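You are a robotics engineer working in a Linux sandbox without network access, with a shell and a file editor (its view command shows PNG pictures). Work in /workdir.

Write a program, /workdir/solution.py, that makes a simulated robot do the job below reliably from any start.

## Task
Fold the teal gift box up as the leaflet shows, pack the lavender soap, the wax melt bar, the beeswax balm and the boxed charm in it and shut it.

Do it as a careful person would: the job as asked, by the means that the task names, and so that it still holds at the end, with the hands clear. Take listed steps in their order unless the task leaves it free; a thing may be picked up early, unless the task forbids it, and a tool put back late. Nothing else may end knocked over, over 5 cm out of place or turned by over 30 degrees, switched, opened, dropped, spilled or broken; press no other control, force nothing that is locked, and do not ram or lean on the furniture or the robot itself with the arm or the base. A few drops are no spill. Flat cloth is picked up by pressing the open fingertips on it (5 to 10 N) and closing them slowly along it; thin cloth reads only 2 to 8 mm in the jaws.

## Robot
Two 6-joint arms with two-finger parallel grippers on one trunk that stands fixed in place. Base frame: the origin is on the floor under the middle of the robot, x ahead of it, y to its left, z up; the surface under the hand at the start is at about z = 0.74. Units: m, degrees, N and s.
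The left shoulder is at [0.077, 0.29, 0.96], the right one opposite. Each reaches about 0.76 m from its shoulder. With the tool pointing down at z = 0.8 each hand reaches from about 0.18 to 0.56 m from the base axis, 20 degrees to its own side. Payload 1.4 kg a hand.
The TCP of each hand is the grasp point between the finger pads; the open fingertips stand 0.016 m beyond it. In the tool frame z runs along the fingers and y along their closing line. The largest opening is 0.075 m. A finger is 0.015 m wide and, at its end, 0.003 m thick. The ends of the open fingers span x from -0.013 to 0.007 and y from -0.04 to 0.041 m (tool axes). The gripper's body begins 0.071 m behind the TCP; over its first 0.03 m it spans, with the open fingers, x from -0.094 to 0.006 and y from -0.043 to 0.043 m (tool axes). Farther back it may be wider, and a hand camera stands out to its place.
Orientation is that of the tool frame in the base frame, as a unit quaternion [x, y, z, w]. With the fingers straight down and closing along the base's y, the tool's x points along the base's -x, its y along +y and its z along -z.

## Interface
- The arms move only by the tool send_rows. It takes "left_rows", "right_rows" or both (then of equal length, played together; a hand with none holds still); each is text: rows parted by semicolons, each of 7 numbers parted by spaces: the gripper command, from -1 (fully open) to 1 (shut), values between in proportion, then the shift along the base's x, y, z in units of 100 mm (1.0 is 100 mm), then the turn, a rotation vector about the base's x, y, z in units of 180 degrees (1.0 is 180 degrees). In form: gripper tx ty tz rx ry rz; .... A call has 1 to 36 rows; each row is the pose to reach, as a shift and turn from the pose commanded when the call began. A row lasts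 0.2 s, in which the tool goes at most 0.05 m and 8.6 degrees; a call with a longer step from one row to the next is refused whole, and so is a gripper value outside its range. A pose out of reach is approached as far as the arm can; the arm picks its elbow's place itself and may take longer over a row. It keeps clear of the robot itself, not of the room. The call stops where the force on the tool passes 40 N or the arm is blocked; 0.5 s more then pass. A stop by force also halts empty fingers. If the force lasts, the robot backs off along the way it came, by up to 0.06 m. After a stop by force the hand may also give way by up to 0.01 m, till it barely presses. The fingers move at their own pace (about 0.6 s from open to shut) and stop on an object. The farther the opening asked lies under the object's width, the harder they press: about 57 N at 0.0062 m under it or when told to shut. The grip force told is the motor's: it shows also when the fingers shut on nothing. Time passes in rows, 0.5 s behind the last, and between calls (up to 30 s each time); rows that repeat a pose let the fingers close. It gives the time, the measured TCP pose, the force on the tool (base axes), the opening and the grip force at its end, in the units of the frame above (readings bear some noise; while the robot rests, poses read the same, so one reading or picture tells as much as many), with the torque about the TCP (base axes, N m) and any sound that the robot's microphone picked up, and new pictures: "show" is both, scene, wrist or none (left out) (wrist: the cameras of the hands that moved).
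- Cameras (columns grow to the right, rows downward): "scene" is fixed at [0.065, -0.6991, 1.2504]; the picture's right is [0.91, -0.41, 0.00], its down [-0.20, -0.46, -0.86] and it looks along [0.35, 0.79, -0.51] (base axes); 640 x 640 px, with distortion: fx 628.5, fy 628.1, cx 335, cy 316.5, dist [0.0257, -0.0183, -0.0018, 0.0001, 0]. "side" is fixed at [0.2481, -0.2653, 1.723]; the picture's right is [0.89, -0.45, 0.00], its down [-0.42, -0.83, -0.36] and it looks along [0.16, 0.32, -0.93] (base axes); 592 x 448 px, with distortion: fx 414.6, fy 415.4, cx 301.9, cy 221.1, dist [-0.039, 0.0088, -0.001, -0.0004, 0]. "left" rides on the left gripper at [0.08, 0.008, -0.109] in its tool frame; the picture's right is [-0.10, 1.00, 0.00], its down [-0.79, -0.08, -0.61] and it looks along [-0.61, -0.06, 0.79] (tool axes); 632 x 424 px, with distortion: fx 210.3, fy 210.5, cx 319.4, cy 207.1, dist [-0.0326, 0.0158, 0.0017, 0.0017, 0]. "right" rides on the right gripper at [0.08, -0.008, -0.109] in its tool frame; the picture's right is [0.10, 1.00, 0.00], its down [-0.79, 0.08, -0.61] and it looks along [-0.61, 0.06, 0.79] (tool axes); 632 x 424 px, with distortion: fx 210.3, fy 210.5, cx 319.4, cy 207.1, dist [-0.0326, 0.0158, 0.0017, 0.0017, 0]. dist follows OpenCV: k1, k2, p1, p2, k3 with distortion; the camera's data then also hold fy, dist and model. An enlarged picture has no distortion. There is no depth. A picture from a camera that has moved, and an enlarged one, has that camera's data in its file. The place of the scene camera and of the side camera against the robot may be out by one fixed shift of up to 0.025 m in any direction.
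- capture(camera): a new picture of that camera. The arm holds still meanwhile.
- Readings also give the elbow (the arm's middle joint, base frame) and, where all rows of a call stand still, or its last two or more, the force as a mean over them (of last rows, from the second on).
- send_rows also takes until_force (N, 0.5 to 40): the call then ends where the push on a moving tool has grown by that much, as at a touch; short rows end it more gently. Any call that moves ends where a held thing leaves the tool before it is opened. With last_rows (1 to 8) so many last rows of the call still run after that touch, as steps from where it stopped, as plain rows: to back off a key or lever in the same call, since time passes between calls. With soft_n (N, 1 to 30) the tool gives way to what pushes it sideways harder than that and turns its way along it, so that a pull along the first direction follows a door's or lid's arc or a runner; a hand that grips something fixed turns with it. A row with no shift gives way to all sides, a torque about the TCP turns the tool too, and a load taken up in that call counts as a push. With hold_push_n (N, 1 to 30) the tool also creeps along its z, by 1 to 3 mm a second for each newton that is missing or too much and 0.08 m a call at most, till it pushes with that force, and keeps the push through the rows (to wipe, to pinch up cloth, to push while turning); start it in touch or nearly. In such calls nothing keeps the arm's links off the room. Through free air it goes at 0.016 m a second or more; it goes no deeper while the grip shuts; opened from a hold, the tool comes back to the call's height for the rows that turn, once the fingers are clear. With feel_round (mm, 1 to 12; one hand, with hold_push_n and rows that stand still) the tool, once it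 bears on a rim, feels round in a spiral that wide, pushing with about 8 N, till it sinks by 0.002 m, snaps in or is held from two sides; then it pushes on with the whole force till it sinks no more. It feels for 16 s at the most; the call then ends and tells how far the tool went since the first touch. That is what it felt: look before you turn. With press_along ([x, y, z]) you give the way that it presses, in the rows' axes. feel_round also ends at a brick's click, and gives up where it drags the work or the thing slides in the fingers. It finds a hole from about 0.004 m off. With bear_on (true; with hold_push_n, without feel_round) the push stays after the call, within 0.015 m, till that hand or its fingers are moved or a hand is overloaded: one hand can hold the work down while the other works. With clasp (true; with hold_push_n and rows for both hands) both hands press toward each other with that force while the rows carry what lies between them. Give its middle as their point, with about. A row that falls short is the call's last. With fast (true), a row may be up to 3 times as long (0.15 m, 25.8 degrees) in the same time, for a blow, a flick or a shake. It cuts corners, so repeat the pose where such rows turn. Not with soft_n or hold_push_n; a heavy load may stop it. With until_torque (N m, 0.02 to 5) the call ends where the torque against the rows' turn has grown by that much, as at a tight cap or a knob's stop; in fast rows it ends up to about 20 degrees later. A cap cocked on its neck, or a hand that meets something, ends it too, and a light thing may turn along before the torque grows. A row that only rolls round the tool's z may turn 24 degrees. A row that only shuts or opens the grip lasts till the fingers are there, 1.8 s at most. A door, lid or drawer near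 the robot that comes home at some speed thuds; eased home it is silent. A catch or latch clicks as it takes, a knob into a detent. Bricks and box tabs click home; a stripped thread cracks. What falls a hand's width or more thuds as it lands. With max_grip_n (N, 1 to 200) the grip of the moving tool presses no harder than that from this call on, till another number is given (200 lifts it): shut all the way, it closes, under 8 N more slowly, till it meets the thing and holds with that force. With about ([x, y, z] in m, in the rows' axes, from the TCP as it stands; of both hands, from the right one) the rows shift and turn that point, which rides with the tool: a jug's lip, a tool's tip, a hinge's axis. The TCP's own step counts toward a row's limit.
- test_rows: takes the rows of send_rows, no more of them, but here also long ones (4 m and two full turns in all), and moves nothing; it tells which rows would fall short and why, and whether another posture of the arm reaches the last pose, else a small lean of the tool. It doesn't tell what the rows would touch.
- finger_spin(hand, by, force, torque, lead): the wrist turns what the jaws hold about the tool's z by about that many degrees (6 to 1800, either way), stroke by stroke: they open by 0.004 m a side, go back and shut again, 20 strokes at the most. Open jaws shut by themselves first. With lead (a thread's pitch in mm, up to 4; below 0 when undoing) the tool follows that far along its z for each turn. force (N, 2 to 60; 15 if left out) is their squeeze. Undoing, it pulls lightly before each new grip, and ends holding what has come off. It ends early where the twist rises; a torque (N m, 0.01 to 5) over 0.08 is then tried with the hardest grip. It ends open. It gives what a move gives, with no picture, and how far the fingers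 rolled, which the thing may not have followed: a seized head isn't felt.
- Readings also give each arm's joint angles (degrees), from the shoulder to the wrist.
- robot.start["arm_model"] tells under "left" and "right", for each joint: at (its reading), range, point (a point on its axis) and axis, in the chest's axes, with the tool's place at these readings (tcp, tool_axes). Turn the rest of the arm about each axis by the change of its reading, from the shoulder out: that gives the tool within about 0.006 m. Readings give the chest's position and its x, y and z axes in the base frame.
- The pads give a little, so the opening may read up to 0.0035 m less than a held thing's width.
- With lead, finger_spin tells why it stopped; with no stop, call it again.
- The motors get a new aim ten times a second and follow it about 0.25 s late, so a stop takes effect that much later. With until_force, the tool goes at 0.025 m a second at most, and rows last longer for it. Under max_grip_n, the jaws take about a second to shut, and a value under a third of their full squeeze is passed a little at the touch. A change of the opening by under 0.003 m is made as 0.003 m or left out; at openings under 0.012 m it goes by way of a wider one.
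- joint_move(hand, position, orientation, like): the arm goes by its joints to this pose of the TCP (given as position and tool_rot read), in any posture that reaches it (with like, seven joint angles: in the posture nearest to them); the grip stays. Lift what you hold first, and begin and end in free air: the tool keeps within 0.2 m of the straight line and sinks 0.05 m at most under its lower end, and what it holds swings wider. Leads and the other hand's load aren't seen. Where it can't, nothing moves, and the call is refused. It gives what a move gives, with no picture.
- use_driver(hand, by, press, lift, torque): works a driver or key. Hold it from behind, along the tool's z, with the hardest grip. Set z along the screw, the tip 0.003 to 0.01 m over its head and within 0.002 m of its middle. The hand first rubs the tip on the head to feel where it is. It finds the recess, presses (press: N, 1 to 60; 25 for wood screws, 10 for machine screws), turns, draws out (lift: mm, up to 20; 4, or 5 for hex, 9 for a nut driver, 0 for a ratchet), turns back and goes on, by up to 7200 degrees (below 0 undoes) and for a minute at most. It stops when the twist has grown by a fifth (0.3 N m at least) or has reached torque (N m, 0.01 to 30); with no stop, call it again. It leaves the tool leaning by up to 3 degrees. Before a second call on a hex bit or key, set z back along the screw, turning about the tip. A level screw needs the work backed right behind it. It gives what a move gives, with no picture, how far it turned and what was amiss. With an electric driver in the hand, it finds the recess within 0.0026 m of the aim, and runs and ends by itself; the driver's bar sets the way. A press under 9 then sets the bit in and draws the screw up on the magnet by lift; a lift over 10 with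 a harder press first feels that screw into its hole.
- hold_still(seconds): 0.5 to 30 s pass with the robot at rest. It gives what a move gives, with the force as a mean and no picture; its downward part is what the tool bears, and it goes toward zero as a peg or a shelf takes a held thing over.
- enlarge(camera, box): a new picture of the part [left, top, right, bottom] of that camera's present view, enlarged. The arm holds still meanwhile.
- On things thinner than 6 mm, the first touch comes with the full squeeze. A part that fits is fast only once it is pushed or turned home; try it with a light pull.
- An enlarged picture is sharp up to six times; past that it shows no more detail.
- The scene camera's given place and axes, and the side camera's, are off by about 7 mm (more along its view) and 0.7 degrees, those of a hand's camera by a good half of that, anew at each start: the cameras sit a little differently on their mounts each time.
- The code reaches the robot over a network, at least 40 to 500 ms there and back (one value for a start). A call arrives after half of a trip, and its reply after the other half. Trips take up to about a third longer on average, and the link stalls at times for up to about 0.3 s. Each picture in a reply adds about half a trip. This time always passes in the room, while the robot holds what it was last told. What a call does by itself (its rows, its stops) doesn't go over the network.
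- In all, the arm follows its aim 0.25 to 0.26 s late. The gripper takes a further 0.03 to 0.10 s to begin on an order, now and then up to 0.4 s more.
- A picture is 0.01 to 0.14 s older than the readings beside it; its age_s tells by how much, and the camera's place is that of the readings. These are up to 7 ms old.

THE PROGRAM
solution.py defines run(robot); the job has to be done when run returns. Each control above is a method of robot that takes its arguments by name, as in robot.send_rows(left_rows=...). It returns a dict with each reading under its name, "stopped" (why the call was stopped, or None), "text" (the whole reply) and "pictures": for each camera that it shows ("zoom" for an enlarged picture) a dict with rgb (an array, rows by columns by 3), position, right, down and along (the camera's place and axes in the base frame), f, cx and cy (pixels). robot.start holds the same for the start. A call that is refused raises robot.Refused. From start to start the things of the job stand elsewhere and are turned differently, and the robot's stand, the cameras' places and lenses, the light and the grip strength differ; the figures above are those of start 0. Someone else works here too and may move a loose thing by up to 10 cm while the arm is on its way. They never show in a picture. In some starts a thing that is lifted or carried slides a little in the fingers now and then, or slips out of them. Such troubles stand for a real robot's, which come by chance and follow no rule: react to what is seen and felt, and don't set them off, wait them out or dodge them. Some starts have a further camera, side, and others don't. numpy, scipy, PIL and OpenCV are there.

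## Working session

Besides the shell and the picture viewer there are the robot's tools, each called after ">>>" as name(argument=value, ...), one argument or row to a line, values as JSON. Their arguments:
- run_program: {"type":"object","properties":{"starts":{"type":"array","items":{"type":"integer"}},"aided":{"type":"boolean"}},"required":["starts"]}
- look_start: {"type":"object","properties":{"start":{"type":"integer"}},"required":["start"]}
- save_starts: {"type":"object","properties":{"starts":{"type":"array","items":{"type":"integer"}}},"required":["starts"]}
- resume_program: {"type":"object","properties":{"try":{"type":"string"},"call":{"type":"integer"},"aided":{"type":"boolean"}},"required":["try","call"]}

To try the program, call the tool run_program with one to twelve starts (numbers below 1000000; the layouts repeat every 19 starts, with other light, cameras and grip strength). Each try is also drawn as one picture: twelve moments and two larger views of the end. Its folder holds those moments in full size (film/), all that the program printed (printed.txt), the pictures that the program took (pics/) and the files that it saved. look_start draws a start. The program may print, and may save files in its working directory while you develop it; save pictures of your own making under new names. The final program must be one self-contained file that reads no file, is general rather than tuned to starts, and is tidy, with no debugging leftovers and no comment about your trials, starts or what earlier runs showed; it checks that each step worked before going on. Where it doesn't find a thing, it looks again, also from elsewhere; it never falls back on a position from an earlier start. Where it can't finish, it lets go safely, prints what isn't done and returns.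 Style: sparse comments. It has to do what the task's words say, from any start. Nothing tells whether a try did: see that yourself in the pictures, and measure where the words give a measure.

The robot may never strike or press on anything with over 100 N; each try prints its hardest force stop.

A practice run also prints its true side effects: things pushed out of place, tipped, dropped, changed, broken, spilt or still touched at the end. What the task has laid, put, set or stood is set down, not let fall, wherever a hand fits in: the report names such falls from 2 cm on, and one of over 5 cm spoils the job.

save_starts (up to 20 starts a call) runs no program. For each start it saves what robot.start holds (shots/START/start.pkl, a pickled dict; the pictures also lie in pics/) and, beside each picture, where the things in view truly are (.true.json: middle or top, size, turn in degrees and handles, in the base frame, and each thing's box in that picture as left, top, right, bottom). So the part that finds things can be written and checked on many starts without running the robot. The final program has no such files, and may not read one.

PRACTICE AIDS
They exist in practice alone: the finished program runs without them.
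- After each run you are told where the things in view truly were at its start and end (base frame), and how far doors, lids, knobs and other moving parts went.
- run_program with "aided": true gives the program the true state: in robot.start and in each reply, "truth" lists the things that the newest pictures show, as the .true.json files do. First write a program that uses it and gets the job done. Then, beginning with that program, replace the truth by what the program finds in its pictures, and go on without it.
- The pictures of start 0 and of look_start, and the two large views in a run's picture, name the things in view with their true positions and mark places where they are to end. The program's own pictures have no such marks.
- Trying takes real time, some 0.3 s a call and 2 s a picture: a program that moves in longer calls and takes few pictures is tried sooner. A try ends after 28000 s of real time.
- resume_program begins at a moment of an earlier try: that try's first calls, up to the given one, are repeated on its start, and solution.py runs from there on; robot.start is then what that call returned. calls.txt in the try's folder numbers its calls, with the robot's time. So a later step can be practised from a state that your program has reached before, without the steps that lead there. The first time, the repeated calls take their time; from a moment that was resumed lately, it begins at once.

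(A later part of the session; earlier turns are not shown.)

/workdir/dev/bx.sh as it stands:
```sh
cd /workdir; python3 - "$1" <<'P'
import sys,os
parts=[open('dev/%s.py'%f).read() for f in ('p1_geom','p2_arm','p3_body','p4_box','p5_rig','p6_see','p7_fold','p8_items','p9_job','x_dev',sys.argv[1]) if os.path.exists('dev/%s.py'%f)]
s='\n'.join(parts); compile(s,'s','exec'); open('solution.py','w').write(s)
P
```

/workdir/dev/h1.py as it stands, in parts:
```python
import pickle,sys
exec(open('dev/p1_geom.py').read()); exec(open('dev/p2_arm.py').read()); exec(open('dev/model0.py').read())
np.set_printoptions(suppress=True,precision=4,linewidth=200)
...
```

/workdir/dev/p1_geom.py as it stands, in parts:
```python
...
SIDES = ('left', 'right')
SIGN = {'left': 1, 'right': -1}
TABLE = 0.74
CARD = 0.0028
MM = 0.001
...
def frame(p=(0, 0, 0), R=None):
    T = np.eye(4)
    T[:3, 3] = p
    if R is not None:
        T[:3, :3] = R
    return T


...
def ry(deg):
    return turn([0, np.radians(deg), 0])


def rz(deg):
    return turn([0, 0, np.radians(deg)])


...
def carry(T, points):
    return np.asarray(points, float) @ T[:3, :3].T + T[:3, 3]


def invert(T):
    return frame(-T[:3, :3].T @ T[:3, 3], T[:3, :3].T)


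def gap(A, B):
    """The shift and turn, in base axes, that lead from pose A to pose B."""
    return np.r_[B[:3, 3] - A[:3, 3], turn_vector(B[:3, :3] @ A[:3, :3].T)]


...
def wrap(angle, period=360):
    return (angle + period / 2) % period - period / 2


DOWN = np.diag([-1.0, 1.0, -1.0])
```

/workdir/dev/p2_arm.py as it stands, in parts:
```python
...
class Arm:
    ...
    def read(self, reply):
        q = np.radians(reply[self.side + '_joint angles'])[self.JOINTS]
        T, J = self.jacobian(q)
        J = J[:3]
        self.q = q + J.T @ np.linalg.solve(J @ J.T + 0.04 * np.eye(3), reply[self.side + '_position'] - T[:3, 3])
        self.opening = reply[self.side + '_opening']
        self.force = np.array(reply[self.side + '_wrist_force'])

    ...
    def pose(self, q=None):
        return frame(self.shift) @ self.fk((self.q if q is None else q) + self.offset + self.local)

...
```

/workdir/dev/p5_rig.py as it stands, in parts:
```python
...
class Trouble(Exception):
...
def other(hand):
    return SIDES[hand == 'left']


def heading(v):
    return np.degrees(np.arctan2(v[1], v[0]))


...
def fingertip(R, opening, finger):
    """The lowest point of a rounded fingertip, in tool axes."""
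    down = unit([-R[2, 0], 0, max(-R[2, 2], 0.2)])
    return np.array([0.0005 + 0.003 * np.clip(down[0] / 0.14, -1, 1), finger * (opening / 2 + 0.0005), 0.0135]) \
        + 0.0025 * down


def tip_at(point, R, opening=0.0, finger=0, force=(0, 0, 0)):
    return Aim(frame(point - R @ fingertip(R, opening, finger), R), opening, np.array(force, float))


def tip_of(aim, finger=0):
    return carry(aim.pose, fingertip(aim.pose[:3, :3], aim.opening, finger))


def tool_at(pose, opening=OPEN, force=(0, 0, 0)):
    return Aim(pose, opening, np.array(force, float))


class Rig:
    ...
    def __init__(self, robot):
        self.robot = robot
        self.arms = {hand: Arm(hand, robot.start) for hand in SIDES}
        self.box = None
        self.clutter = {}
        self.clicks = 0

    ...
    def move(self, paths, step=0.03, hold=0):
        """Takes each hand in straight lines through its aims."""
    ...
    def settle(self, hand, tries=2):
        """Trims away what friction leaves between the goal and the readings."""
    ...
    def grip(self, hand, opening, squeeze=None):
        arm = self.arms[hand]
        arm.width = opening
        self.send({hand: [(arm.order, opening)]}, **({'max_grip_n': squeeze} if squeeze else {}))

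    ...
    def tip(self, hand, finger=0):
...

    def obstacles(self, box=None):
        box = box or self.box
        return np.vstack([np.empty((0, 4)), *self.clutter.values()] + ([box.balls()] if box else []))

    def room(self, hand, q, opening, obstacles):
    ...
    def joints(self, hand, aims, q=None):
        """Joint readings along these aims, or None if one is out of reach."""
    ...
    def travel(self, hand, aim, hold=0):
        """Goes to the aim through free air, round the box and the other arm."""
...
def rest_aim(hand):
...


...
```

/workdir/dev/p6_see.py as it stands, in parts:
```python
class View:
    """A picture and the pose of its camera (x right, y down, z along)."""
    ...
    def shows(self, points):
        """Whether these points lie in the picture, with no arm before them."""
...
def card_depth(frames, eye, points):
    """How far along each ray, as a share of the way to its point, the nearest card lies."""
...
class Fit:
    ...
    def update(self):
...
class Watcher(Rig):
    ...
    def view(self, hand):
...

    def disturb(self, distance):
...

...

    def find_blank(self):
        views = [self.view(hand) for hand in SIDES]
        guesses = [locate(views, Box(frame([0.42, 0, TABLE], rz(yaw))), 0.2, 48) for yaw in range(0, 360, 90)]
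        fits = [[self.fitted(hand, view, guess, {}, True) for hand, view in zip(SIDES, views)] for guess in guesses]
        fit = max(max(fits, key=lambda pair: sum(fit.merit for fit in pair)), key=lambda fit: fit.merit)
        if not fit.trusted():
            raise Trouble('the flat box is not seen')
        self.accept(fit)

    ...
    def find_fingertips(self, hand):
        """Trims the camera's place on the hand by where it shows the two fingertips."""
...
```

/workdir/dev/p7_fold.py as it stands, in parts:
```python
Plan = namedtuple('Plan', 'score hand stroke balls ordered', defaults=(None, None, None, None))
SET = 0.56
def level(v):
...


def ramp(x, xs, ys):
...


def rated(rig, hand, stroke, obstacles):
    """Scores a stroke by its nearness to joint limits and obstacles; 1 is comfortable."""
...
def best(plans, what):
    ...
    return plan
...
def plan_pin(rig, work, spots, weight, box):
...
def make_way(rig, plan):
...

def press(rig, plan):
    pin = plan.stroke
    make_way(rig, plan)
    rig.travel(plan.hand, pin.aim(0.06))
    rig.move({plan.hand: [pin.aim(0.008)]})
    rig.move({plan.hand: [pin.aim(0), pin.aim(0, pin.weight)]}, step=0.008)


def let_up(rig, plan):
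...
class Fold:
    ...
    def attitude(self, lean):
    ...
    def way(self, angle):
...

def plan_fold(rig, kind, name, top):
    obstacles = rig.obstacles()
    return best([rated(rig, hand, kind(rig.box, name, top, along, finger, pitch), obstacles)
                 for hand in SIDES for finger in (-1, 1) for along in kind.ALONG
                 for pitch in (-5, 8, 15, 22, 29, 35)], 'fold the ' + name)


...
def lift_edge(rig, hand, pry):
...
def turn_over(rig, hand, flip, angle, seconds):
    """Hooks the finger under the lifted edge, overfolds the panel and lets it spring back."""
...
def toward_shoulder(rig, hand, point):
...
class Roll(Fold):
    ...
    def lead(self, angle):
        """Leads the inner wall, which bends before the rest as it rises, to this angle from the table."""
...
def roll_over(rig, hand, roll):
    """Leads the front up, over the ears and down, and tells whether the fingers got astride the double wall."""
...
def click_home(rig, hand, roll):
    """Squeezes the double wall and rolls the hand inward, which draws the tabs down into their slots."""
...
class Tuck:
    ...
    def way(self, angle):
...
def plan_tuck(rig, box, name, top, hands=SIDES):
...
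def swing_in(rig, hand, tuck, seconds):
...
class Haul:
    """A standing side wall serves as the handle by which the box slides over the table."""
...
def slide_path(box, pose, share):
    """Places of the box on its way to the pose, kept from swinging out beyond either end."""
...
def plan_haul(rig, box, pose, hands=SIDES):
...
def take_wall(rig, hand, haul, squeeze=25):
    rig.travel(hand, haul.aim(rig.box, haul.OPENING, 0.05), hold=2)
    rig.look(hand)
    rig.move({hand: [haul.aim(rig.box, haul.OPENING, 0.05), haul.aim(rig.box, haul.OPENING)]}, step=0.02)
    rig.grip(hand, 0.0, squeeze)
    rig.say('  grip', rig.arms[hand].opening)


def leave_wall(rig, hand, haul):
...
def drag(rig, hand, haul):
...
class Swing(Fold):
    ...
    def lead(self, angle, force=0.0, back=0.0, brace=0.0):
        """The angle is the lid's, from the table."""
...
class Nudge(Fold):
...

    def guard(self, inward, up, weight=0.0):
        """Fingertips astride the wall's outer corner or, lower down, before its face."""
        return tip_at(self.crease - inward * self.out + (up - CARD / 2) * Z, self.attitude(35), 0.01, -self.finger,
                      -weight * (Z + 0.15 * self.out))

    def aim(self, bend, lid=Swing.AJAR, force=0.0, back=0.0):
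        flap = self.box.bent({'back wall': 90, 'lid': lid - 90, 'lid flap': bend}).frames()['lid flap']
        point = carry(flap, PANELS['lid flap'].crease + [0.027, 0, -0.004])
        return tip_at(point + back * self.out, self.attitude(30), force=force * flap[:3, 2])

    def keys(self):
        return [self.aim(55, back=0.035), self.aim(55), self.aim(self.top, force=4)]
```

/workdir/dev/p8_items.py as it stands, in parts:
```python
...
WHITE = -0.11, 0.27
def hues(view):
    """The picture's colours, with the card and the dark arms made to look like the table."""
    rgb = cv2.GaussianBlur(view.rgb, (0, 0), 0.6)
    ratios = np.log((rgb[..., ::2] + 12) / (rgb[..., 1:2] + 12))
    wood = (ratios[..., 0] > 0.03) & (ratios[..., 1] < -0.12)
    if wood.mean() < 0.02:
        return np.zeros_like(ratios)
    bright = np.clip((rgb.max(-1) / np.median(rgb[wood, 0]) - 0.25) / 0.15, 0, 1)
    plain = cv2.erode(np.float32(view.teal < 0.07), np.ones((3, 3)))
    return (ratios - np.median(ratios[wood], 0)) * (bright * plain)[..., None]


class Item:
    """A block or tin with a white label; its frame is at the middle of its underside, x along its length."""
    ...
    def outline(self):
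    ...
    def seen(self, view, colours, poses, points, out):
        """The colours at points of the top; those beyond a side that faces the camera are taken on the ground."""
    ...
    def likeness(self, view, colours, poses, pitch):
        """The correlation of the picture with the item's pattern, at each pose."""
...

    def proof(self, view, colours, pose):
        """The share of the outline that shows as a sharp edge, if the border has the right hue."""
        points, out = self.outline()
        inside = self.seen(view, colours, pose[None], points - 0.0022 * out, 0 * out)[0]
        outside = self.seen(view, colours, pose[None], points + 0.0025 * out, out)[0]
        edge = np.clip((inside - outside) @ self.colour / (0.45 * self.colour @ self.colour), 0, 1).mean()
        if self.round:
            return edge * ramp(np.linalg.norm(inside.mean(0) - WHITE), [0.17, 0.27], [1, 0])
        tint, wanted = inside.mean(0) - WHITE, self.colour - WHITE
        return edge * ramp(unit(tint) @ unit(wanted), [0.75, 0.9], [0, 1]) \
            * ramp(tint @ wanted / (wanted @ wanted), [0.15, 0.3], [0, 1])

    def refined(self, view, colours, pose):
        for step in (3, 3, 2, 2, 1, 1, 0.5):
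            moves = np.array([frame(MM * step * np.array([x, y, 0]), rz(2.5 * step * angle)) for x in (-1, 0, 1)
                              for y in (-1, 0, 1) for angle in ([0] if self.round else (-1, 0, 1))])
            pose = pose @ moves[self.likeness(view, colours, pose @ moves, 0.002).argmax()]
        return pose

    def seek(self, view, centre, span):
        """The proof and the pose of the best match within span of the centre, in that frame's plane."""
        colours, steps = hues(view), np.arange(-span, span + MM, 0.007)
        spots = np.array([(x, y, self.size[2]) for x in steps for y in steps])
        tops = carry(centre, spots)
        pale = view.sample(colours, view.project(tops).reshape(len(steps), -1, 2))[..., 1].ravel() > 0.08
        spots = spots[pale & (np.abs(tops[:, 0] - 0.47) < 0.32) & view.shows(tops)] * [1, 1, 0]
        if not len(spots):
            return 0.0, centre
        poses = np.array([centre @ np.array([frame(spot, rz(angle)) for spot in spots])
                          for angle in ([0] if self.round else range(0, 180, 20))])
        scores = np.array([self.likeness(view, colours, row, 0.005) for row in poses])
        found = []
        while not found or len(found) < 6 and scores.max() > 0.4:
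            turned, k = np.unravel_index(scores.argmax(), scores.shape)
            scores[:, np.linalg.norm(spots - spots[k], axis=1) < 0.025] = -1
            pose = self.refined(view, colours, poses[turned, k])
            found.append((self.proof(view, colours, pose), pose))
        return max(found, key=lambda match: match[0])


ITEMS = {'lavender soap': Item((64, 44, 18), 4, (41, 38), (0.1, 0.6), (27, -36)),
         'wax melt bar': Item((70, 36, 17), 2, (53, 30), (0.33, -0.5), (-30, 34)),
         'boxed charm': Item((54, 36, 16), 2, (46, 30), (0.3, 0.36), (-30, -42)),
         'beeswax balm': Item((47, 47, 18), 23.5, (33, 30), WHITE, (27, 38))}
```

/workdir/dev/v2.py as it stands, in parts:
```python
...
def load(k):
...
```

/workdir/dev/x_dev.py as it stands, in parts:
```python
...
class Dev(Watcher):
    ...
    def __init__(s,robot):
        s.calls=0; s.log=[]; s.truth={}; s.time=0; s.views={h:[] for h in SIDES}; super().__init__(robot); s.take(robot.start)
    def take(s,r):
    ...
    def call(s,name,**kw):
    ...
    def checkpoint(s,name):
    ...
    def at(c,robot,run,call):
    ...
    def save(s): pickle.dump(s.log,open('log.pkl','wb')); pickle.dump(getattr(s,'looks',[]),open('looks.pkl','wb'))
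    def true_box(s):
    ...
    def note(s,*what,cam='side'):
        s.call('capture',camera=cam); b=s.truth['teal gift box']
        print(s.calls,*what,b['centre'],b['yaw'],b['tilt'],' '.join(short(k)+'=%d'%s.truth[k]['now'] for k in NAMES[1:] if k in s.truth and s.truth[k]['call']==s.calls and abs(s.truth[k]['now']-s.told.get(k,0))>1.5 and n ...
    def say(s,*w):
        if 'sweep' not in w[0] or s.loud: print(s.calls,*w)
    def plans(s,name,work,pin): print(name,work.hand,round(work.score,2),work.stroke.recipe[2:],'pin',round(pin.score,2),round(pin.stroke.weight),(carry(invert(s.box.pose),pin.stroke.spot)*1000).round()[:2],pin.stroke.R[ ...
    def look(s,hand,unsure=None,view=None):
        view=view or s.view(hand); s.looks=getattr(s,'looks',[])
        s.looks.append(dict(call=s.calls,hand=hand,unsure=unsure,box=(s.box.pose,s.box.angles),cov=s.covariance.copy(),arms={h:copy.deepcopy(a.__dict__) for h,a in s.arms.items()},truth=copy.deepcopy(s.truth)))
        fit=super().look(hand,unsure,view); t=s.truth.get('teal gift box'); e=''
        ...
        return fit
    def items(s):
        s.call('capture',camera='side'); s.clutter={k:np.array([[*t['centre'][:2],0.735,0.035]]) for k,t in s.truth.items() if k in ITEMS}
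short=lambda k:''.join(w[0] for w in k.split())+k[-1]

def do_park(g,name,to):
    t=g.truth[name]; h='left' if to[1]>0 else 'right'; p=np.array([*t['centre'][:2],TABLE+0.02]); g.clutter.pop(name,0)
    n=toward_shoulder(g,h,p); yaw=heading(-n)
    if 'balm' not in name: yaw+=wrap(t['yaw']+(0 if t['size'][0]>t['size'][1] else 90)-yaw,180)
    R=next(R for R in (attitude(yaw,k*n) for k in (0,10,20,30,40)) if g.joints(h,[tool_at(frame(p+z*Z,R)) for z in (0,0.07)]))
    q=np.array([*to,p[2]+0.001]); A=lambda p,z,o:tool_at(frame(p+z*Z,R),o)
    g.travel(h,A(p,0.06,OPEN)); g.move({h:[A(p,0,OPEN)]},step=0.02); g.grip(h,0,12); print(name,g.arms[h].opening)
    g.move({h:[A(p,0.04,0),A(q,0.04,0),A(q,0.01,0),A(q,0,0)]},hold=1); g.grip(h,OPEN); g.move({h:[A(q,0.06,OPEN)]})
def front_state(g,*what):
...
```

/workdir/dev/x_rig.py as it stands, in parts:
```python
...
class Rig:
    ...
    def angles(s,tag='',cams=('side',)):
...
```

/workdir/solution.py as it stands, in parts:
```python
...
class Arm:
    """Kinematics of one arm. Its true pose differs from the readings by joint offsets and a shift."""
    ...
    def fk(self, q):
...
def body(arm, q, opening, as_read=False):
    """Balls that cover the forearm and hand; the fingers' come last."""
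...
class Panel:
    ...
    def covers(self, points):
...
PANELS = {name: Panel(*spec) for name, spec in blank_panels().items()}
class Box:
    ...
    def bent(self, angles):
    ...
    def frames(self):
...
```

```bash
cd /workdir/dev; python3 - <<'P'
s=open('p8_items.py').read()
s=s.replace("""    bright = np.clip((rgb.max(-1) / np.median(rgb[wood, 0]) - 0.25) / 0.15, 0, 1)
""","").replace("(bright * plain)[..., None]","plain[..., None]").replace("with the card and the dark arms made","with the card made")
open('p8_items.py','w').write(s)
P
sh bx.sh e14; cat > i6.py <<'P'
exec(open('/workdir/dev/v2.py').read().split("if __name__")[0])
D=[]
for k in range(19):
    g,T=load(k); g.find_blank()
    for h in SIDES:
        try: g.look(h)
        except Trouble: pass
    D+=[(k,h,g.view(h),T) for h in SIDES]
pickle.dump([(k,h,dict(rgb=v.rgb.astype('u1'),f=v.focal[0],fy=v.focal[1],cx=v.centre[0],cy=v.centre[1],dist=v.dist),v.pose,v.blockers,T) for k,h,v,T in D],open('/tmp/views.pkl','wb'))
P
python3 i6.py >/dev/null; cat > i7.py <<'P'
exec(open('/workdir/dev/v0.py').read())
D=[(k,h,View(p,pose,bl),T) for k,h,p,pose,bl,T in pickle.load(open('/tmp/views.pkl','rb'))]
for n,it in ITEMS.items():
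    print(n); out=[]
    for k,h,v,T in D:
        t=T[n]; c=hues(v); p=frame([*t['centre'][:2],TABLE],rz(t['yaw']))
        if not v.shows(np.array([t['centre']])+np.array([[0,0,0],[.03,0,0],[-.03,0,0],[0,.03,0],[0,-.03,0]])).all(): continue
        p=it.refined(v,c,it.refined(v,c,p)); pts,o=it.outline()
        ins=it.seen(v,c,p[None],pts-0.0022*o,0*o)[0]; ou=it.seen(v,c,p[None],pts+0.0025*o,o)[0]; lab=it.seen(v,c,p[None],pts*0.4,0*o)[0].mean(0)
        d=ins.mean(0)-lab; out.append('%2d%s %.2f %4d %.2f st%.2f'%(k,h[0],it.likeness(v,c,p[None],0.002)[0],heading(d),np.linalg.norm(d),np.percentile((ins-ou)@it.colour/(it.colour@it.colour),30)))
    for i in range(0,len(out),6): print(' | '.join(out[i:i+6]))
P
python3 i7.py
```

```text
lavender soap
 0l 0.94   57 0.40 st0.94 |  0r 0.92   54 0.35 st0.75 |  1r 0.84   39 0.21 st0.23 |  2l 0.89   52 0.21 st0.47 |  2r 0.81   53 0.21 st0.34 |  3l 0.91   51 0.34 st0.67
 4l 0.91   48 0.36 st0.75 |  5l 0.93   55 0.37 st0.84 |  5r 0.90   51 0.31 st0.66 |  6l 0.90   45 0.29 st0.65 |  6r 0.88   44 0.28 st0.58 |  7l 0.88   40 0.25 st0.45
 8l 0.86   44 0.21 st0.29 |  9l 0.92   49 0.31 st0.74 |  9r 0.88   43 0.24 st0.55 | 10l 0.92   50 0.34 st0.84 | 10r 0.89   44 0.30 st0.56 | 11r 0.83   44 0.19 st0.28
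12l 0.94   51 0.39 st0.98 | 12r 0.89   43 0.27 st0.57 | 13l 0.86   51 0.20 st0.33 | 13r 0.82   50 0.19 st0.22 | 14l 0.89   46 0.31 st0.64 | 14r 0.87   46 0.29 st0.47
15l 0.90   46 0.23 st0.48 | 15r 0.88   46 0.24 st0.55 | 16l 0.92   53 0.27 st0.74 | 17l 0.89   46 0.27 st0.54 | 18l 0.90   47 0.25 st0.63 | 18r 0.78   50 0.29 st0.47
wax melt bar
 0l 0.78  -52 0.73 st0.23 |  0r 0.67  -47 0.60 st0.13 |  1l 0.79  -52 0.75 st0.15 |  1r 0.66  -51 0.59 st0.16 |  2l 0.75  -60 0.54 st0.25 |  5l 0.79  -58 0.73 st0.31
 5r 0.72  -57 0.62 st0.37 |  6r 0.72  -54 0.67 st0.24 |  7r 0.61  -44 0.54 st0.07 |  8r 0.75  -60 0.57 st0.23 |  9l 0.81  -65 0.75 st0.30 |  9r 0.73  -61 0.58 st0.22
10l 0.72  -47 0.64 st0.13 | 11l 0.76  -59 0.68 st0.20 | 11r 0.69  -56 0.57 st0.17 | 12l 0.76  -56 0.69 st0.26 | 13r 0.74  -51 0.52 st0.29 | 14l 0.77  -62 0.78 st0.27
16l 0.84  -63 0.79 st0.46 | 18l 0.73  -59 0.65 st0.32 | 18r 0.74  -57 0.61 st0.24
boxed charm
 0l 0.82   13 0.34 st0.38 |  0r 0.85   18 0.40 st0.65 |  1l 0.79   14 0.30 st0.38 |  1r 0.79   14 0.27 st0.46 |  2r 0.76   14 0.22 st0.22 |  3l 0.82   13 0.31 st0.45
 3r 0.82   11 0.28 st0.50 |  4l 0.79   10 0.32 st0.53 |  4r 0.79    5 0.32 st0.44 |  5l 0.81   17 0.38 st0.66 |  5r 0.84   18 0.39 st0.61 |  6l 0.73    4 0.26 st0.18
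 7l 0.83   10 0.36 st0.44 |  7r 0.79    9 0.34 st0.39 |  9l 0.78    9 0.25 st0.28 | 10l 0.83   14 0.37 st0.79 | 10r 0.83   17 0.42 st0.71 | 11r 0.82   17 0.35 st0.50
12r 0.80   13 0.32 st0.35 | 13l 0.82   19 0.27 st0.31 | 13r 0.79   20 0.26 st0.40 | 14l 0.82    8 0.32 st0.48 | 14r 0.84   11 0.37 st0.58 | 15r 0.81   16 0.35 st0.65
16l 0.78   21 0.27 st0.57 | 16r 0.85   21 0.27 st0.49 | 17l 0.77    4 0.25 st0.31 | 18l 0.77    8 0.33 st0.46
beeswax balm
 0l 0.84  -74 0.07 st0.39 |  0r 0.88  -72 0.08 st0.53 |  1r 0.93  -60 0.09 st1.07 |  2l 0.74  -73 0.07 st0.15 |  2r 0.75 -102 0.05 st0.29 |  4l 0.84  -68 0.15 st0.24
 6l 0.91  -64 0.14 st0.54 |  6r 0.92  -65 0.14 st0.82 |  7l 0.81  -62 0.14 st0.27 |  7r 0.85  -63 0.11 st0.41 | 10l 0.85  -78 0.12 st0.26 | 10r 0.88  -81 0.13 st0.46
11r 0.94  -70 0.03 st1.27 | 12l 0.84  -64 0.12 st0.34 | 13r 0.93   32 0.01 st1.28 | 14l 0.75  -63 0.14 st0.27 | 14r 0.83  -72 0.11 st0.39 | 15r 0.92  -53 0.08 st0.99
16l 0.83  -79 0.09 st0.29 | 16r 0.85  -74 0.06 st0.28 | 17l 0.80  -64 0.14 st0.25 | 17r 0.83  -63 0.13 st0.30 | 18l 0.85  103 0.03 st0.98
```

```bash
cd /workdir/dev; cat > i8.py <<'P'
exec(open('/workdir/dev/v0.py').read())
D=[(k,h,View(p,pose,bl),T) for k,h,p,pose,bl,T in pickle.load(open('/tmp/views.pkl','rb'))]
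it=ITEMS['beeswax balm']; R=[]
def proof(v,c,p):
    pts,o=it.outline(); ins=it.seen(v,c,p[None],pts-0.0022*o,0*o)[0]; ou=it.seen(v,c,p[None],pts+0.0025*o,o)[0]
    st=(ins-ou)@it.colour/(it.colour@it.colour)
    red=np.log(v.rgb[...,0]+12); L=lambda r:it.seen(v,red,p[None],pts*r,0*o)[0]
    R.append((np.linalg.norm(p[:2,3]-T['beeswax balm']['centre'][:2])<0.03,k,h,it.likeness(v,c,p[None],0.002)[0],np.clip(st/.45,0,1).mean(),np.percentile(L(0.55),70)-np.percentile(L(0.88),30),np.median(L(1.6))-np.percentile(L(0.88),30),p[:2,3]))
    return 0
it.proof=proof
for k,h,v,T in D: it.seek(v,frame([0.45,0,TABLE]),0.56)
for f in (True,False):
    out=['%2d%s %.2f e%.2f l%.2f w%5.2f'%r[1:7] for r in sorted(R,key=lambda r:-r[3]) if r[0]==f][:32]
    for i in range(0,len(out),4): print(' | '.join(out[i:i+4]))
    print()
P
python3 i8.py
```

```text
11right 0.95 e1.00 l0.36 w 0.09 |  1right 0.94 e1.00 l0.32 w 0.17 | 13right 0.93 e1.00 l0.23 w 0.03 |  6right 0.92 e1.00 l0.57 w 0.43
15right 0.92 e1.00 l0.30 w 0.21 |  6left 0.90 e0.98 l0.38 w 0.27 |  0right 0.88 e0.95 l0.57 w 0.46 |  8right 0.88 e0.94 l0.48 w 0.35
 5right 0.87 e1.00 l0.35 w 0.25 | 10right 0.87 e0.91 l0.55 w 0.44 | 18left 0.86 e1.00 l0.11 w 0.01 | 10left 0.85 e0.77 l0.46 w 0.38
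 7right 0.85 e0.90 l0.36 w 0.31 |  4left 0.85 e0.74 l0.40 w 0.35 | 12left 0.85 e0.86 l0.48 w 0.42 | 16right 0.84 e0.75 l0.35 w 0.26
 0left 0.84 e0.87 l0.44 w 0.37 | 16left 0.83 e0.75 l0.38 w 0.30 | 17right 0.83 e0.79 l0.54 w 0.47 | 14right 0.83 e0.90 l0.48 w 0.40
 7left 0.82 e0.80 l0.43 w 0.36 |  9left 0.81 e0.75 l0.41 w 0.33 | 17left 0.80 e0.73 l0.55 w 0.52 | 11left 0.79 e0.88 l0.11 w-0.28
13left 0.76 e0.79 l0.15 w-0.17 |  2right 0.75 e0.80 l0.38 w 0.32 | 14left 0.75 e0.67 l0.36 w 0.32 |  2left 0.74 e0.59 l0.38 w 0.32

 0left 0.83 e0.67 l0.08 w-0.03 |  5left 0.83 e0.63 l0.09 w-0.01 | 14right 0.82 e0.62 l0.06 w-0.01 | 10left 0.81 e0.65 l0.06 w-0.03
15right 0.81 e0.57 l0.05 w-0.02 |  1left 0.80 e0.69 l0.07 w-0.03 |  0left 0.80 e0.81 l0.03 w-0.12 |  0right 0.79 e0.48 l0.08 w-0.02
12left 0.78 e0.79 l0.04 w-0.17 | 16left 0.78 e0.76 l0.07 w-0.13 | 11left 0.78 e0.75 l0.04 w-0.25 | 10left 0.78 e0.79 l0.09 w-0.18
10right 0.78 e0.55 l0.05 w-0.05 | 11left 0.77 e0.64 l0.15 w-0.09 |  1left 0.74 e0.78 l0.04 w-0.09 |  2left 0.74 e0.63 l0.05 w-0.02
11right 0.74 e0.54 l0.06 w-0.05 | 17left 0.73 e0.75 l0.09 w 0.01 | 12left 0.73 e0.68 l0.07 w-0.28 | 13left 0.71 e0.65 l0.03 w-0.24
 6left 0.71 e0.80 l0.12 w-0.00 | 18right 0.71 e0.40 l0.03 w-0.01 |  4right 0.71 e0.79 l0.16 w 0.05 |  8right 0.71 e0.51 l0.02 w-0.01
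11right 0.70 e0.58 l0.08 w-0.00 | 12left 0.70 e0.55 l0.05 w-0.02 | 14left 0.70 e0.42 l0.17 w 0.13 | 14left 0.69 e0.76 l0.21 w 0.05
11left 0.69 e0.68 l0.03 w-0.12 |  0left 0.69 e0.68 l0.03 w-0.12 | 12right 0.69 e0.76 l0.22 w 0.11 | 16left 0.68 e0.64 l0.03 w-0.12
```

```bash
cd /workdir/dev; python3 - <<'P'
s=open('p8_items.py').read()
a=s.index("    def proof("); b=s.index("    def refined(")
s=s[:a]+'''    def proof(self, view, colours, pose):
        """The likeness, provided that the border differs from the label in the right way."""
        points, out = self.outline()
        score = self.likeness(view, colours, pose[None], 0.002)[0]
        image = np.log(view.rgb[..., 0] + 12) if self.round else colours
        border, label = (self.seen(view, image, pose[None], ring, 0 * out)[0] for ring in (points - 0.0025 * out, points / 2))
        if self.round:
            paler = np.percentile(label, 70) - np.percentile(border, 30)
            return (score - 0.1) * (paler > 0.17 or score > 0.86)
        tint, wanted = border.mean(0) - label.mean(0), self.colour - WHITE
        return score * (abs(heading(tint) - heading(wanted)) < 18 and tint @ wanted > 0.3 * wanted @ wanted)

'''+s[b:]
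s=s.replace("(0.1, 0.6), (27, -36)","(0.14, 0.57), (27, -36)").replace("(0.33, -0.5), (-30, 34)","(0.38, -0.46), (-30, 34)")
open('p8_items.py','w').write(s)
P
sh bx.sh e14; cat > i4.py <<'P'
exec(open('/workdir/dev/v0.py').read())
D=[(k,h,View(p,pose,bl),T) for k,h,p,pose,bl,T in pickle.load(open('/tmp/views.pkl','rb'))]
for n,it in ITEMS.items():
    A=[];B=[]
    for k,h,v,T in D:
        s,p=it.seek(v,frame([0.45,0,TABLE]),0.56); t=T[n]; e=np.linalg.norm(p[:2,3]-t['centre'][:2])*1000
        if e<30: A.append(s)
        elif s>0.3 : B.append((k,h[0],round(s,2)))
    print(n,np.sort(A),[(a,b,float(c)) for a,b,c in B])
P
python3 i4.py; cat fake.py
```

```text
lavender soap [0.   0.78 0.8  0.8  0.81 0.81 0.83 0.84 0.86 0.86 0.86 0.87 0.88 0.88 0.88 0.88 0.88 0.89 0.89 0.89 0.89 0.89 0.9  0.9  0.9  0.9  0.91 0.91 0.91 0.91 0.93 0.93 0.93] []
wax melt bar [0.52 0.58 0.61 0.63 0.67 0.69 0.69 0.72 0.73 0.73 0.74 0.74 0.74 0.74 0.74 0.75 0.75 0.76 0.76 0.77 0.77 0.78 0.79 0.8  0.8  0.83] []
boxed charm [0.51 0.62 0.64 0.66 0.66 0.73 0.76 0.76 0.77 0.77 0.78 0.78 0.79 0.79 0.79 0.79 0.79 0.79 0.8  0.81 0.81 0.82 0.82 0.82 0.82 0.82 0.82 0.83 0.83 0.83 0.84 0.84 0.85 0.85] []
beeswax balm [0.   0.   0.64 0.65 0.65 0.7  0.71 0.72 0.73 0.73 0.73 0.74 0.74 0.75 0.75 0.75 0.75 0.77 0.77 0.78 0.78 0.8  0.82 0.82 0.83 0.84 0.85] [(1, 'l', 0.51), (3, 'l', 0.53), (5, 'l', 0.52), (8, 'l', 0.51), (9, 'r', 0.44), (12, 'r', 0.59), (15, 'l', 0.51), (18, 'r', 0.56)]
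# kinematic stand-in for the robot: checks that a program runs through
import pickle,sys,json,glob,os
import numpy as np
os.chdir('/tmp')
exec(compile(open('/workdir/solution.py').read(),'/workdir/solution.py','exec'))
k=sys.argv[1]; st=pickle.load(open(f'/workdir/shots/{k}/start.pkl','rb')); T={}
for f in glob.glob(f'/workdir/shots/{k}/pics/*.true.json'):
    d=json.load(open(f)); d=d if isinstance(d,list) else d['things']
    for t in d: T[t['name']]=t
st['truth']=list(T.values())
class Fake:
    start=st; t=0
    def reply(s):
        r=dict(stopped=None,time=round(s.t,1),text='')
        for h,a in RIG.arms.items():
            q=np.zeros(7); q[Arm.JOINTS]=np.degrees(a.goal); r.update({h+'_joint angles':q,h+'_position':a.fk(a.goal)[:3,3],h+'_opening':a.width,h+'_wrist_force':[0,0,0]})
        return r
    def send_rows(s,**kw):
        for k,v in kw.items():
            if k.endswith('_rows'):
                a=np.array([r.split() for r in v.split(';')],float); d=np.diff(np.vstack([np.zeros(7),a]),axis=0); assert len(a)<=36 and np.linalg.norm(d[:,1:4],axis=1).max()<0.5
        s.t+=0.2*len(a)+0.7; return s.reply()
    def hold_still(s,seconds): s.t+=seconds; return s.reply()
    def capture(s,camera): return dict(stopped=None)
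_i=Dev.__init__
def init(s,r):
    global RIG; RIG=s; _i(s,r)
Dev.__init__=init
def calibrate(g): g.box=g.true_box(); g.move({h:[rest_aim(h)] for h in SIDES})
def note(s,*w,cam=None):
    for n in PANELS: s.truth[n]={'now':17}
Dev.note=note
def refresh(s,w):
    if w in PANELS: s.box=s.box.bent({w:78 if 'side' in w else 90} if w!='front wall' else {w:90,'wall top':90,'inner wall':90})
Dev.refresh=refresh
run(Fake())
```

```bash
cd /workdir/dev; python3 - <<'P'
s=open('p1_geom.py').read()
s=s.replace("DOWN = np.diag([-1.0, 1.0, -1.0])\n\n\nDOWN = np.diag([-1.0, 1.0, -1.0])\n","DOWN = np.diag([-1.0, 1.0, -1.0])\n")
open('p1_geom.py','w').write(s)

s=open('p5_rig.py').read()
s=s.replace("        self.clutter = {}\n","        self.things = {}\n")
s=s.replace('''    def obstacles(self, box=None):
        box = box or self.box
        return np.vstack([np.empty((0, 4)), *self.clutter.values()] + ([box.balls()] if box else []))
''','''    def obstacles(self, box=None, without=None):
        box = box or self.box
        things = [[*pose[:2, 3], TABLE - 0.005, 0.035] for name, pose in self.things.items() if name != without]
        return np.vstack([np.reshape(things, (-1, 4))] + ([box.balls()] if box else []))
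''')
open('p5_rig.py','w').write(s)

s=open('p6_see.py').read()
s=s.replace('''    def find_blank(self):''','''    def glance(self, hand, unsure=None, view=None):
        try:
            return self.look(hand, unsure, view)
        except Trouble:
            return None

    def find_blank(self):''')
open('p6_see.py','w').write(s)

s=open('p8_items.py').read()
s=s.replace("(score - 0.1) *","(score - 0.12) *").replace("range(0, 180, 20))])","range(-80, 90, 20))])")
s+='''VANTAGES = [(x, y, pitch) for y in (0.27, 0.08, 0.42) for x, pitch in ((0.31, -8), (0.43, 12), (0.52, 28))]


def in_box(rig, name):
    outline = np.pad(ITEMS[name].outline()[0], ((0, 0), (0, 1)))
    x, y, _ = carry(invert(rig.box.pose) @ rig.things[name], outline).T
    return x.min() > -0.061 and x.max() < 0.074 and np.abs(y).max() < 0.08


def sight(rig, name, view, centre, span):
    proof, pose = ITEMS[name].seek(view, centre, span)
    rig.say('  sight', name, round(proof, 2), pose)
    if proof > 0.6:
        on_base = PANELS['base'].covers(carry(invert(rig.box.pose), pose[None, :3, 3]))[0]
        rig.things[name] = frame([*pose[:2, 3], TABLE + CARD * on_base], pose[:3, :3])
    return proof > 0.6


def over_box(rig):
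    return tool_at(frame(rig.box.at(-10, 0, 150) + 0.03 * X, DOWN @ ry(15)))


def search(rig, names, first=()):
    """Looks over the table from one place after another until it has seen these items."""
    missing = set(names)
    places = [(hand, tool_at(frame([x, y * SIGN[hand], 0.96], DOWN @ ry(-pitch))))
              for x, y, pitch in VANTAGES for hand in SIDES]
    for hand, aim in [*first, *places]:
        if missing and rig.joints(hand, [aim]):
            go_over(rig, hand, aim)
            view = rig.view(hand)
            missing = {name for name in missing if not sight(rig, name, view, frame([0.45, 0, TABLE]), 0.58)}
    if missing:
        raise Trouble(f'the {min(missing)} is not seen')


class Carry:
    """Takes an item by its long sides from the start to the goal."""
    UNTOUCHED = 1,

    def __init__(self, item, start, goal, pitch, cost):
        R = DOWN @ ry(-pitch)
        self.hold = frame([-R[0] @ [-0.002, 0, 0.008], 0, 0.0045 - R[2] @ fingertip(R, 0, 0)], R)
        self.width, self.start, self.goal, self.cost = item.size[1], start, goal, cost + abs(pitch - 12) / 120
        self.lift = 0.065 if max(start[2, 3], goal[2, 3]) > TABLE + MM else 0.04

    def aim(self, place, up=0.0, slack=None):
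        return tool_at(frame(up * Z) @ place @ self.hold, 0.0 if slack is None else self.width + slack)

    def slack(self, place):
        return 0.01 if place[2, 3] > TABLE + MM else 0.027

    def keys(self):
        return [self.aim(place, up, self.slack(place)) for place in (self.start, self.goal) for up in (0.065, 0)]

    def holds(self, arm):
        return abs(arm.opening - self.width) < 0.005

    def set_down(self, rig, hand, place):
        rig.move({hand: [self.aim(place, self.lift), self.aim(place, 0.022)]}, step=0.015)
        rig.settle(hand)
        rig.move({hand: [self.aim(place, 0.0005)]}, step=0.008, hold=2)
        rig.grip(hand, self.width + self.slack(place))
        rig.move({hand: [self.aim(place, 0.065, self.slack(place))]}, step=0.02, hold=2)

    def play(self, rig, hand, name):
        arm, slack = rig.arms[hand], self.slack(self.start)
        rig.move({hand: [self.aim(self.start, up, slack) for up in (0.065, 0.024)]}, step=0.02)
        rig.settle(hand)
        rig.move({hand: [self.aim(self.start, 0, slack)]}, step=0.012, hold=1)
        rig.grip(hand, 0.0, 12)
        rig.say('  gripped', name, arm.opening)
        if not self.holds(arm):
            raise Trouble(f'the {name} is not in the fingers')
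        try:
            rig.move({hand: [self.aim(self.start, self.lift)]}, step=0.02)
            rig.travel(hand, self.aim(self.goal, self.lift), hold=2)
            self.trim(rig, hand, ITEMS[name])
        except Trouble:
            if self.holds(arm):
                rig.travel(hand, self.aim(self.start, self.lift))
                self.set_down(rig, hand, self.start)
            raise
        self.set_down(rig, hand, self.goal)

    def trim(self, rig, hand, item):
        """Allows for where the item sits in the fingers and, over the box, for where that is."""
        view, arm = rig.view(hand), rig.arms[hand]
        if self.goal[2, 3] > TABLE + MM:
            before = rig.box.pose
            rig.disturb(0.003)
            rig.glance(hand, view=view)
            self.goal = rig.box.pose @ invert(before) @ self.goal
            view.pose = arm.pose() @ arm.mount
        proof, place = item.seek(view, arm.pose() @ invert(self.hold), 0.014)
        rig.say('  held', round(proof, 2), gap(arm.pose() @ invert(self.hold), place) * [1000, 1000, 1000, 57, 57, 57])
        if proof > 0.5:
            self.hold = invert(place) @ arm.pose()


class Draw:
    """Shut fingertips, pressed on an item that is too far off to grasp, slide it over the table."""

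    def __init__(self, item, start, goal, R, cost):
        self.height, self.start, self.goal, self.R, self.cost = item.size[2], start, goal, R, cost

    def aim(self, place, up=0.0, weight=0.0):
        return tip_at(place[:3, 3] + (self.height + up) * Z, self.R, force=-weight * Z)

    def keys(self):
        return [self.aim(self.start, 0.05), self.aim(self.start), self.aim(self.goal), self.aim(self.goal, 0.05)]

    def play(self, rig, hand, name):
        rig.move({hand: [self.aim(self.start, 0.01)]}, step=0.02)
        rig.settle(hand)
        rig.move({hand: [self.aim(self.start, 0, 4), self.aim(self.goal, 0, 4), self.aim(self.goal)]}, step=0.01)
        rig.move({hand: [self.aim(self.goal, 0.05)]}, hold=2)


def clearance(rig, name, point, boxes):
    """How far a point is from these places of the box, and from the other items."""
    card = np.vstack([box.balls()[:, :2] for box in boxes])
    covered = any(np.isfinite(card_depth(box.frames(), point + Z, point[None])) for box in boxes)
    others = [np.linalg.norm(pose[:2, 3] - point[:2]) - 0.025 for thing, pose in rig.things.items() if thing != name]
    return 0.0 if covered else min([np.linalg.norm(card - point[:2], axis=1).min(), *others])


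def plan_carry(rig, name, goals, pitches):
    """The goals are pairs of a place and its cost."""
    item, obstacles = ITEMS[name], rig.obstacles(without=name)
    starts = [rig.things[name] @ frame(R=rz(angle)) for angle in range(0, 360, 20 if item.round else 180)]
    return max((rated(rig, hand, Carry(item, start, goal, pitch, cost + abs(gap(start, goal)[5]) / 10), obstacles)
                for hand in SIDES for start in starts for goal, cost in goals for pitch in pitches),
               key=lambda plan: plan.score)


def plan_draw(rig, name):
    start, plans = rig.things[name], []
    shoulders = [arm.points[0][:2] for arm in rig.arms.values()]
    for bearing, length in itertools.product(range(0, 360, 20), (0.07, 0.14)):
        goal = frame(rz(bearing) @ X * length) @ start
        room = min(clearance(rig, name, point, [rig.box]) for point in np.linspace(start[:3, 3], goal[:3, 3], 5)[1:])
        awkward = min(abs(np.linalg.norm(goal[:2, 3] - shoulder) - 0.38) for shoulder in shoulders)
        if room > 0.04 and goal[0, 3] > min(0.3, start[0, 3]):
            for hand, roll, pitch in itertools.product(SIDES, (-90, 90), (0, 30, 45, 55, 62)):
                back = toward_shoulder(rig, hand, start[:3, 3])
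                draw = Draw(ITEMS[name], start, goal, attitude(heading(-back) + roll, pitch * back), awkward + pitch / 400)
                plans.append(rated(rig, hand, draw, rig.obstacles(without=name)))
    return best(plans, 'reach the ' + name)


def plan_shift(rig, name, boxes, packing):
    """The best way to get an item into the box, or else clear of these places of the box, or else nearer."""
    if packing:
        along = rig.box.way(Y)
        slot = frame(rig.box.at(*ITEMS[name].slot, CARD / MM), rz(wrap(heading(along), 180)))
        plan = plan_carry(rig, name, [(slot, 0)], (12, 20))
        if plan.score > 0.1:
            return plan
    goals = []
    for sign in SIGN.values():
        spots = [np.array([x, sign * y, TABLE]) for x in (0.33, 0.38, 0.43, 0.48) for y in (0.33, 0.38, 0.43, 0.48, 0.52)]
        costs = [ramp(clearance(rig, name, spot, boxes), [0.05, 0.09, 0.12], [3, 0.15, 0]) + abs(spot[1]) / 2 - 0.2
                 for spot in spots]
        goals += [(frame(spots[k]), costs[k]) for k in np.argsort(costs)[:2]]
    plan = plan_carry(rig, name, goals, (-20, -10, 0, 12, 22, 32, 42))
    return plan if plan.score > -0.3 else plan_draw(rig, name)


def shift_item(rig, name, boxes, packing):
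    """Makes one move with the item, unless a last look from just above shows it somewhere else."""
    plan, before = plan_shift(rig, name, boxes, packing), rig.things[name]
    hand, stroke = plan.hand, plan.stroke
    rig.say('shift', name, hand, type(stroke).__name__, round(plan.score, 2), stroke.goal[:3, 3])
    make_way(rig, plan)
    rig.travel(hand, stroke.keys()[0], hold=2)
    if sight(rig, name, rig.view(hand), before, 0.12):
        moved = gap(before, rig.things[name])
        if np.linalg.norm(moved[:2]) > 0.02 or abs(moved[5]) > 0.25:
            return
        stroke.start = rig.things[name] @ invert(before) @ stroke.start
        stroke.play(rig, hand, name)
        if sight(rig, name, rig.view(hand), stroke.goal, 0.12):
            return
    search(rig, [name], [(hand, over_box(rig))] * packing)
'''
open('p8_items.py','w').write(s)

s=open('p7_fold.py').read()
s=s.replace('''def press(rig, plan):
    pin = plan.stroke
    make_way(rig, plan)
    rig.travel(plan.hand, pin.aim(0.06))
''','''def go_over(rig, hand, aim):
    """Takes a hand to a place to look from."""
    balls = [body(rig.arms[hand], q, aim.opening) for q in rig.joints(hand, [aim]) or ()]
    make_way(rig, Plan(0, hand, None, balls, balls))
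    rig.travel(hand, aim, hold=2)


def recheck(rig, hand, unsure=None, needed=True):
    """Looks at the box, which must still be about where the plans have it."""
    before = rig.box.pose
    rig.disturb(0.005)
    (rig.look if needed else rig.glance)(hand, unsure)
    moved = gap(before, rig.box.pose)
    if np.linalg.norm(moved[:3]) + 0.1 * abs(moved[5]) > 0.035:
        raise Trouble('the box has moved')
    return rig.box.pose @ invert(before)


def press(rig, plan):
    pin = plan.stroke
    make_way(rig, plan)
    rig.travel(plan.hand, pin.aim(0.06), hold=2)
    pin.spot = carry(recheck(rig, plan.hand, needed=False), pin.spot)
''')
s=s.replace('''def plan_fold(rig, kind, name, top):
    obstacles = rig.obstacles()
    return best([rated(rig, hand, kind(rig.box, name, top, along, finger, pitch), obstacles)
                 for hand in SIDES for''','''def plan_fold(rig, kind, name, top, hands=SIDES):
    obstacles = rig.obstacles()
    return best([rated(rig, hand, kind(rig.box, name, top, along, finger, pitch), obstacles)
                 for hand in hands for''')
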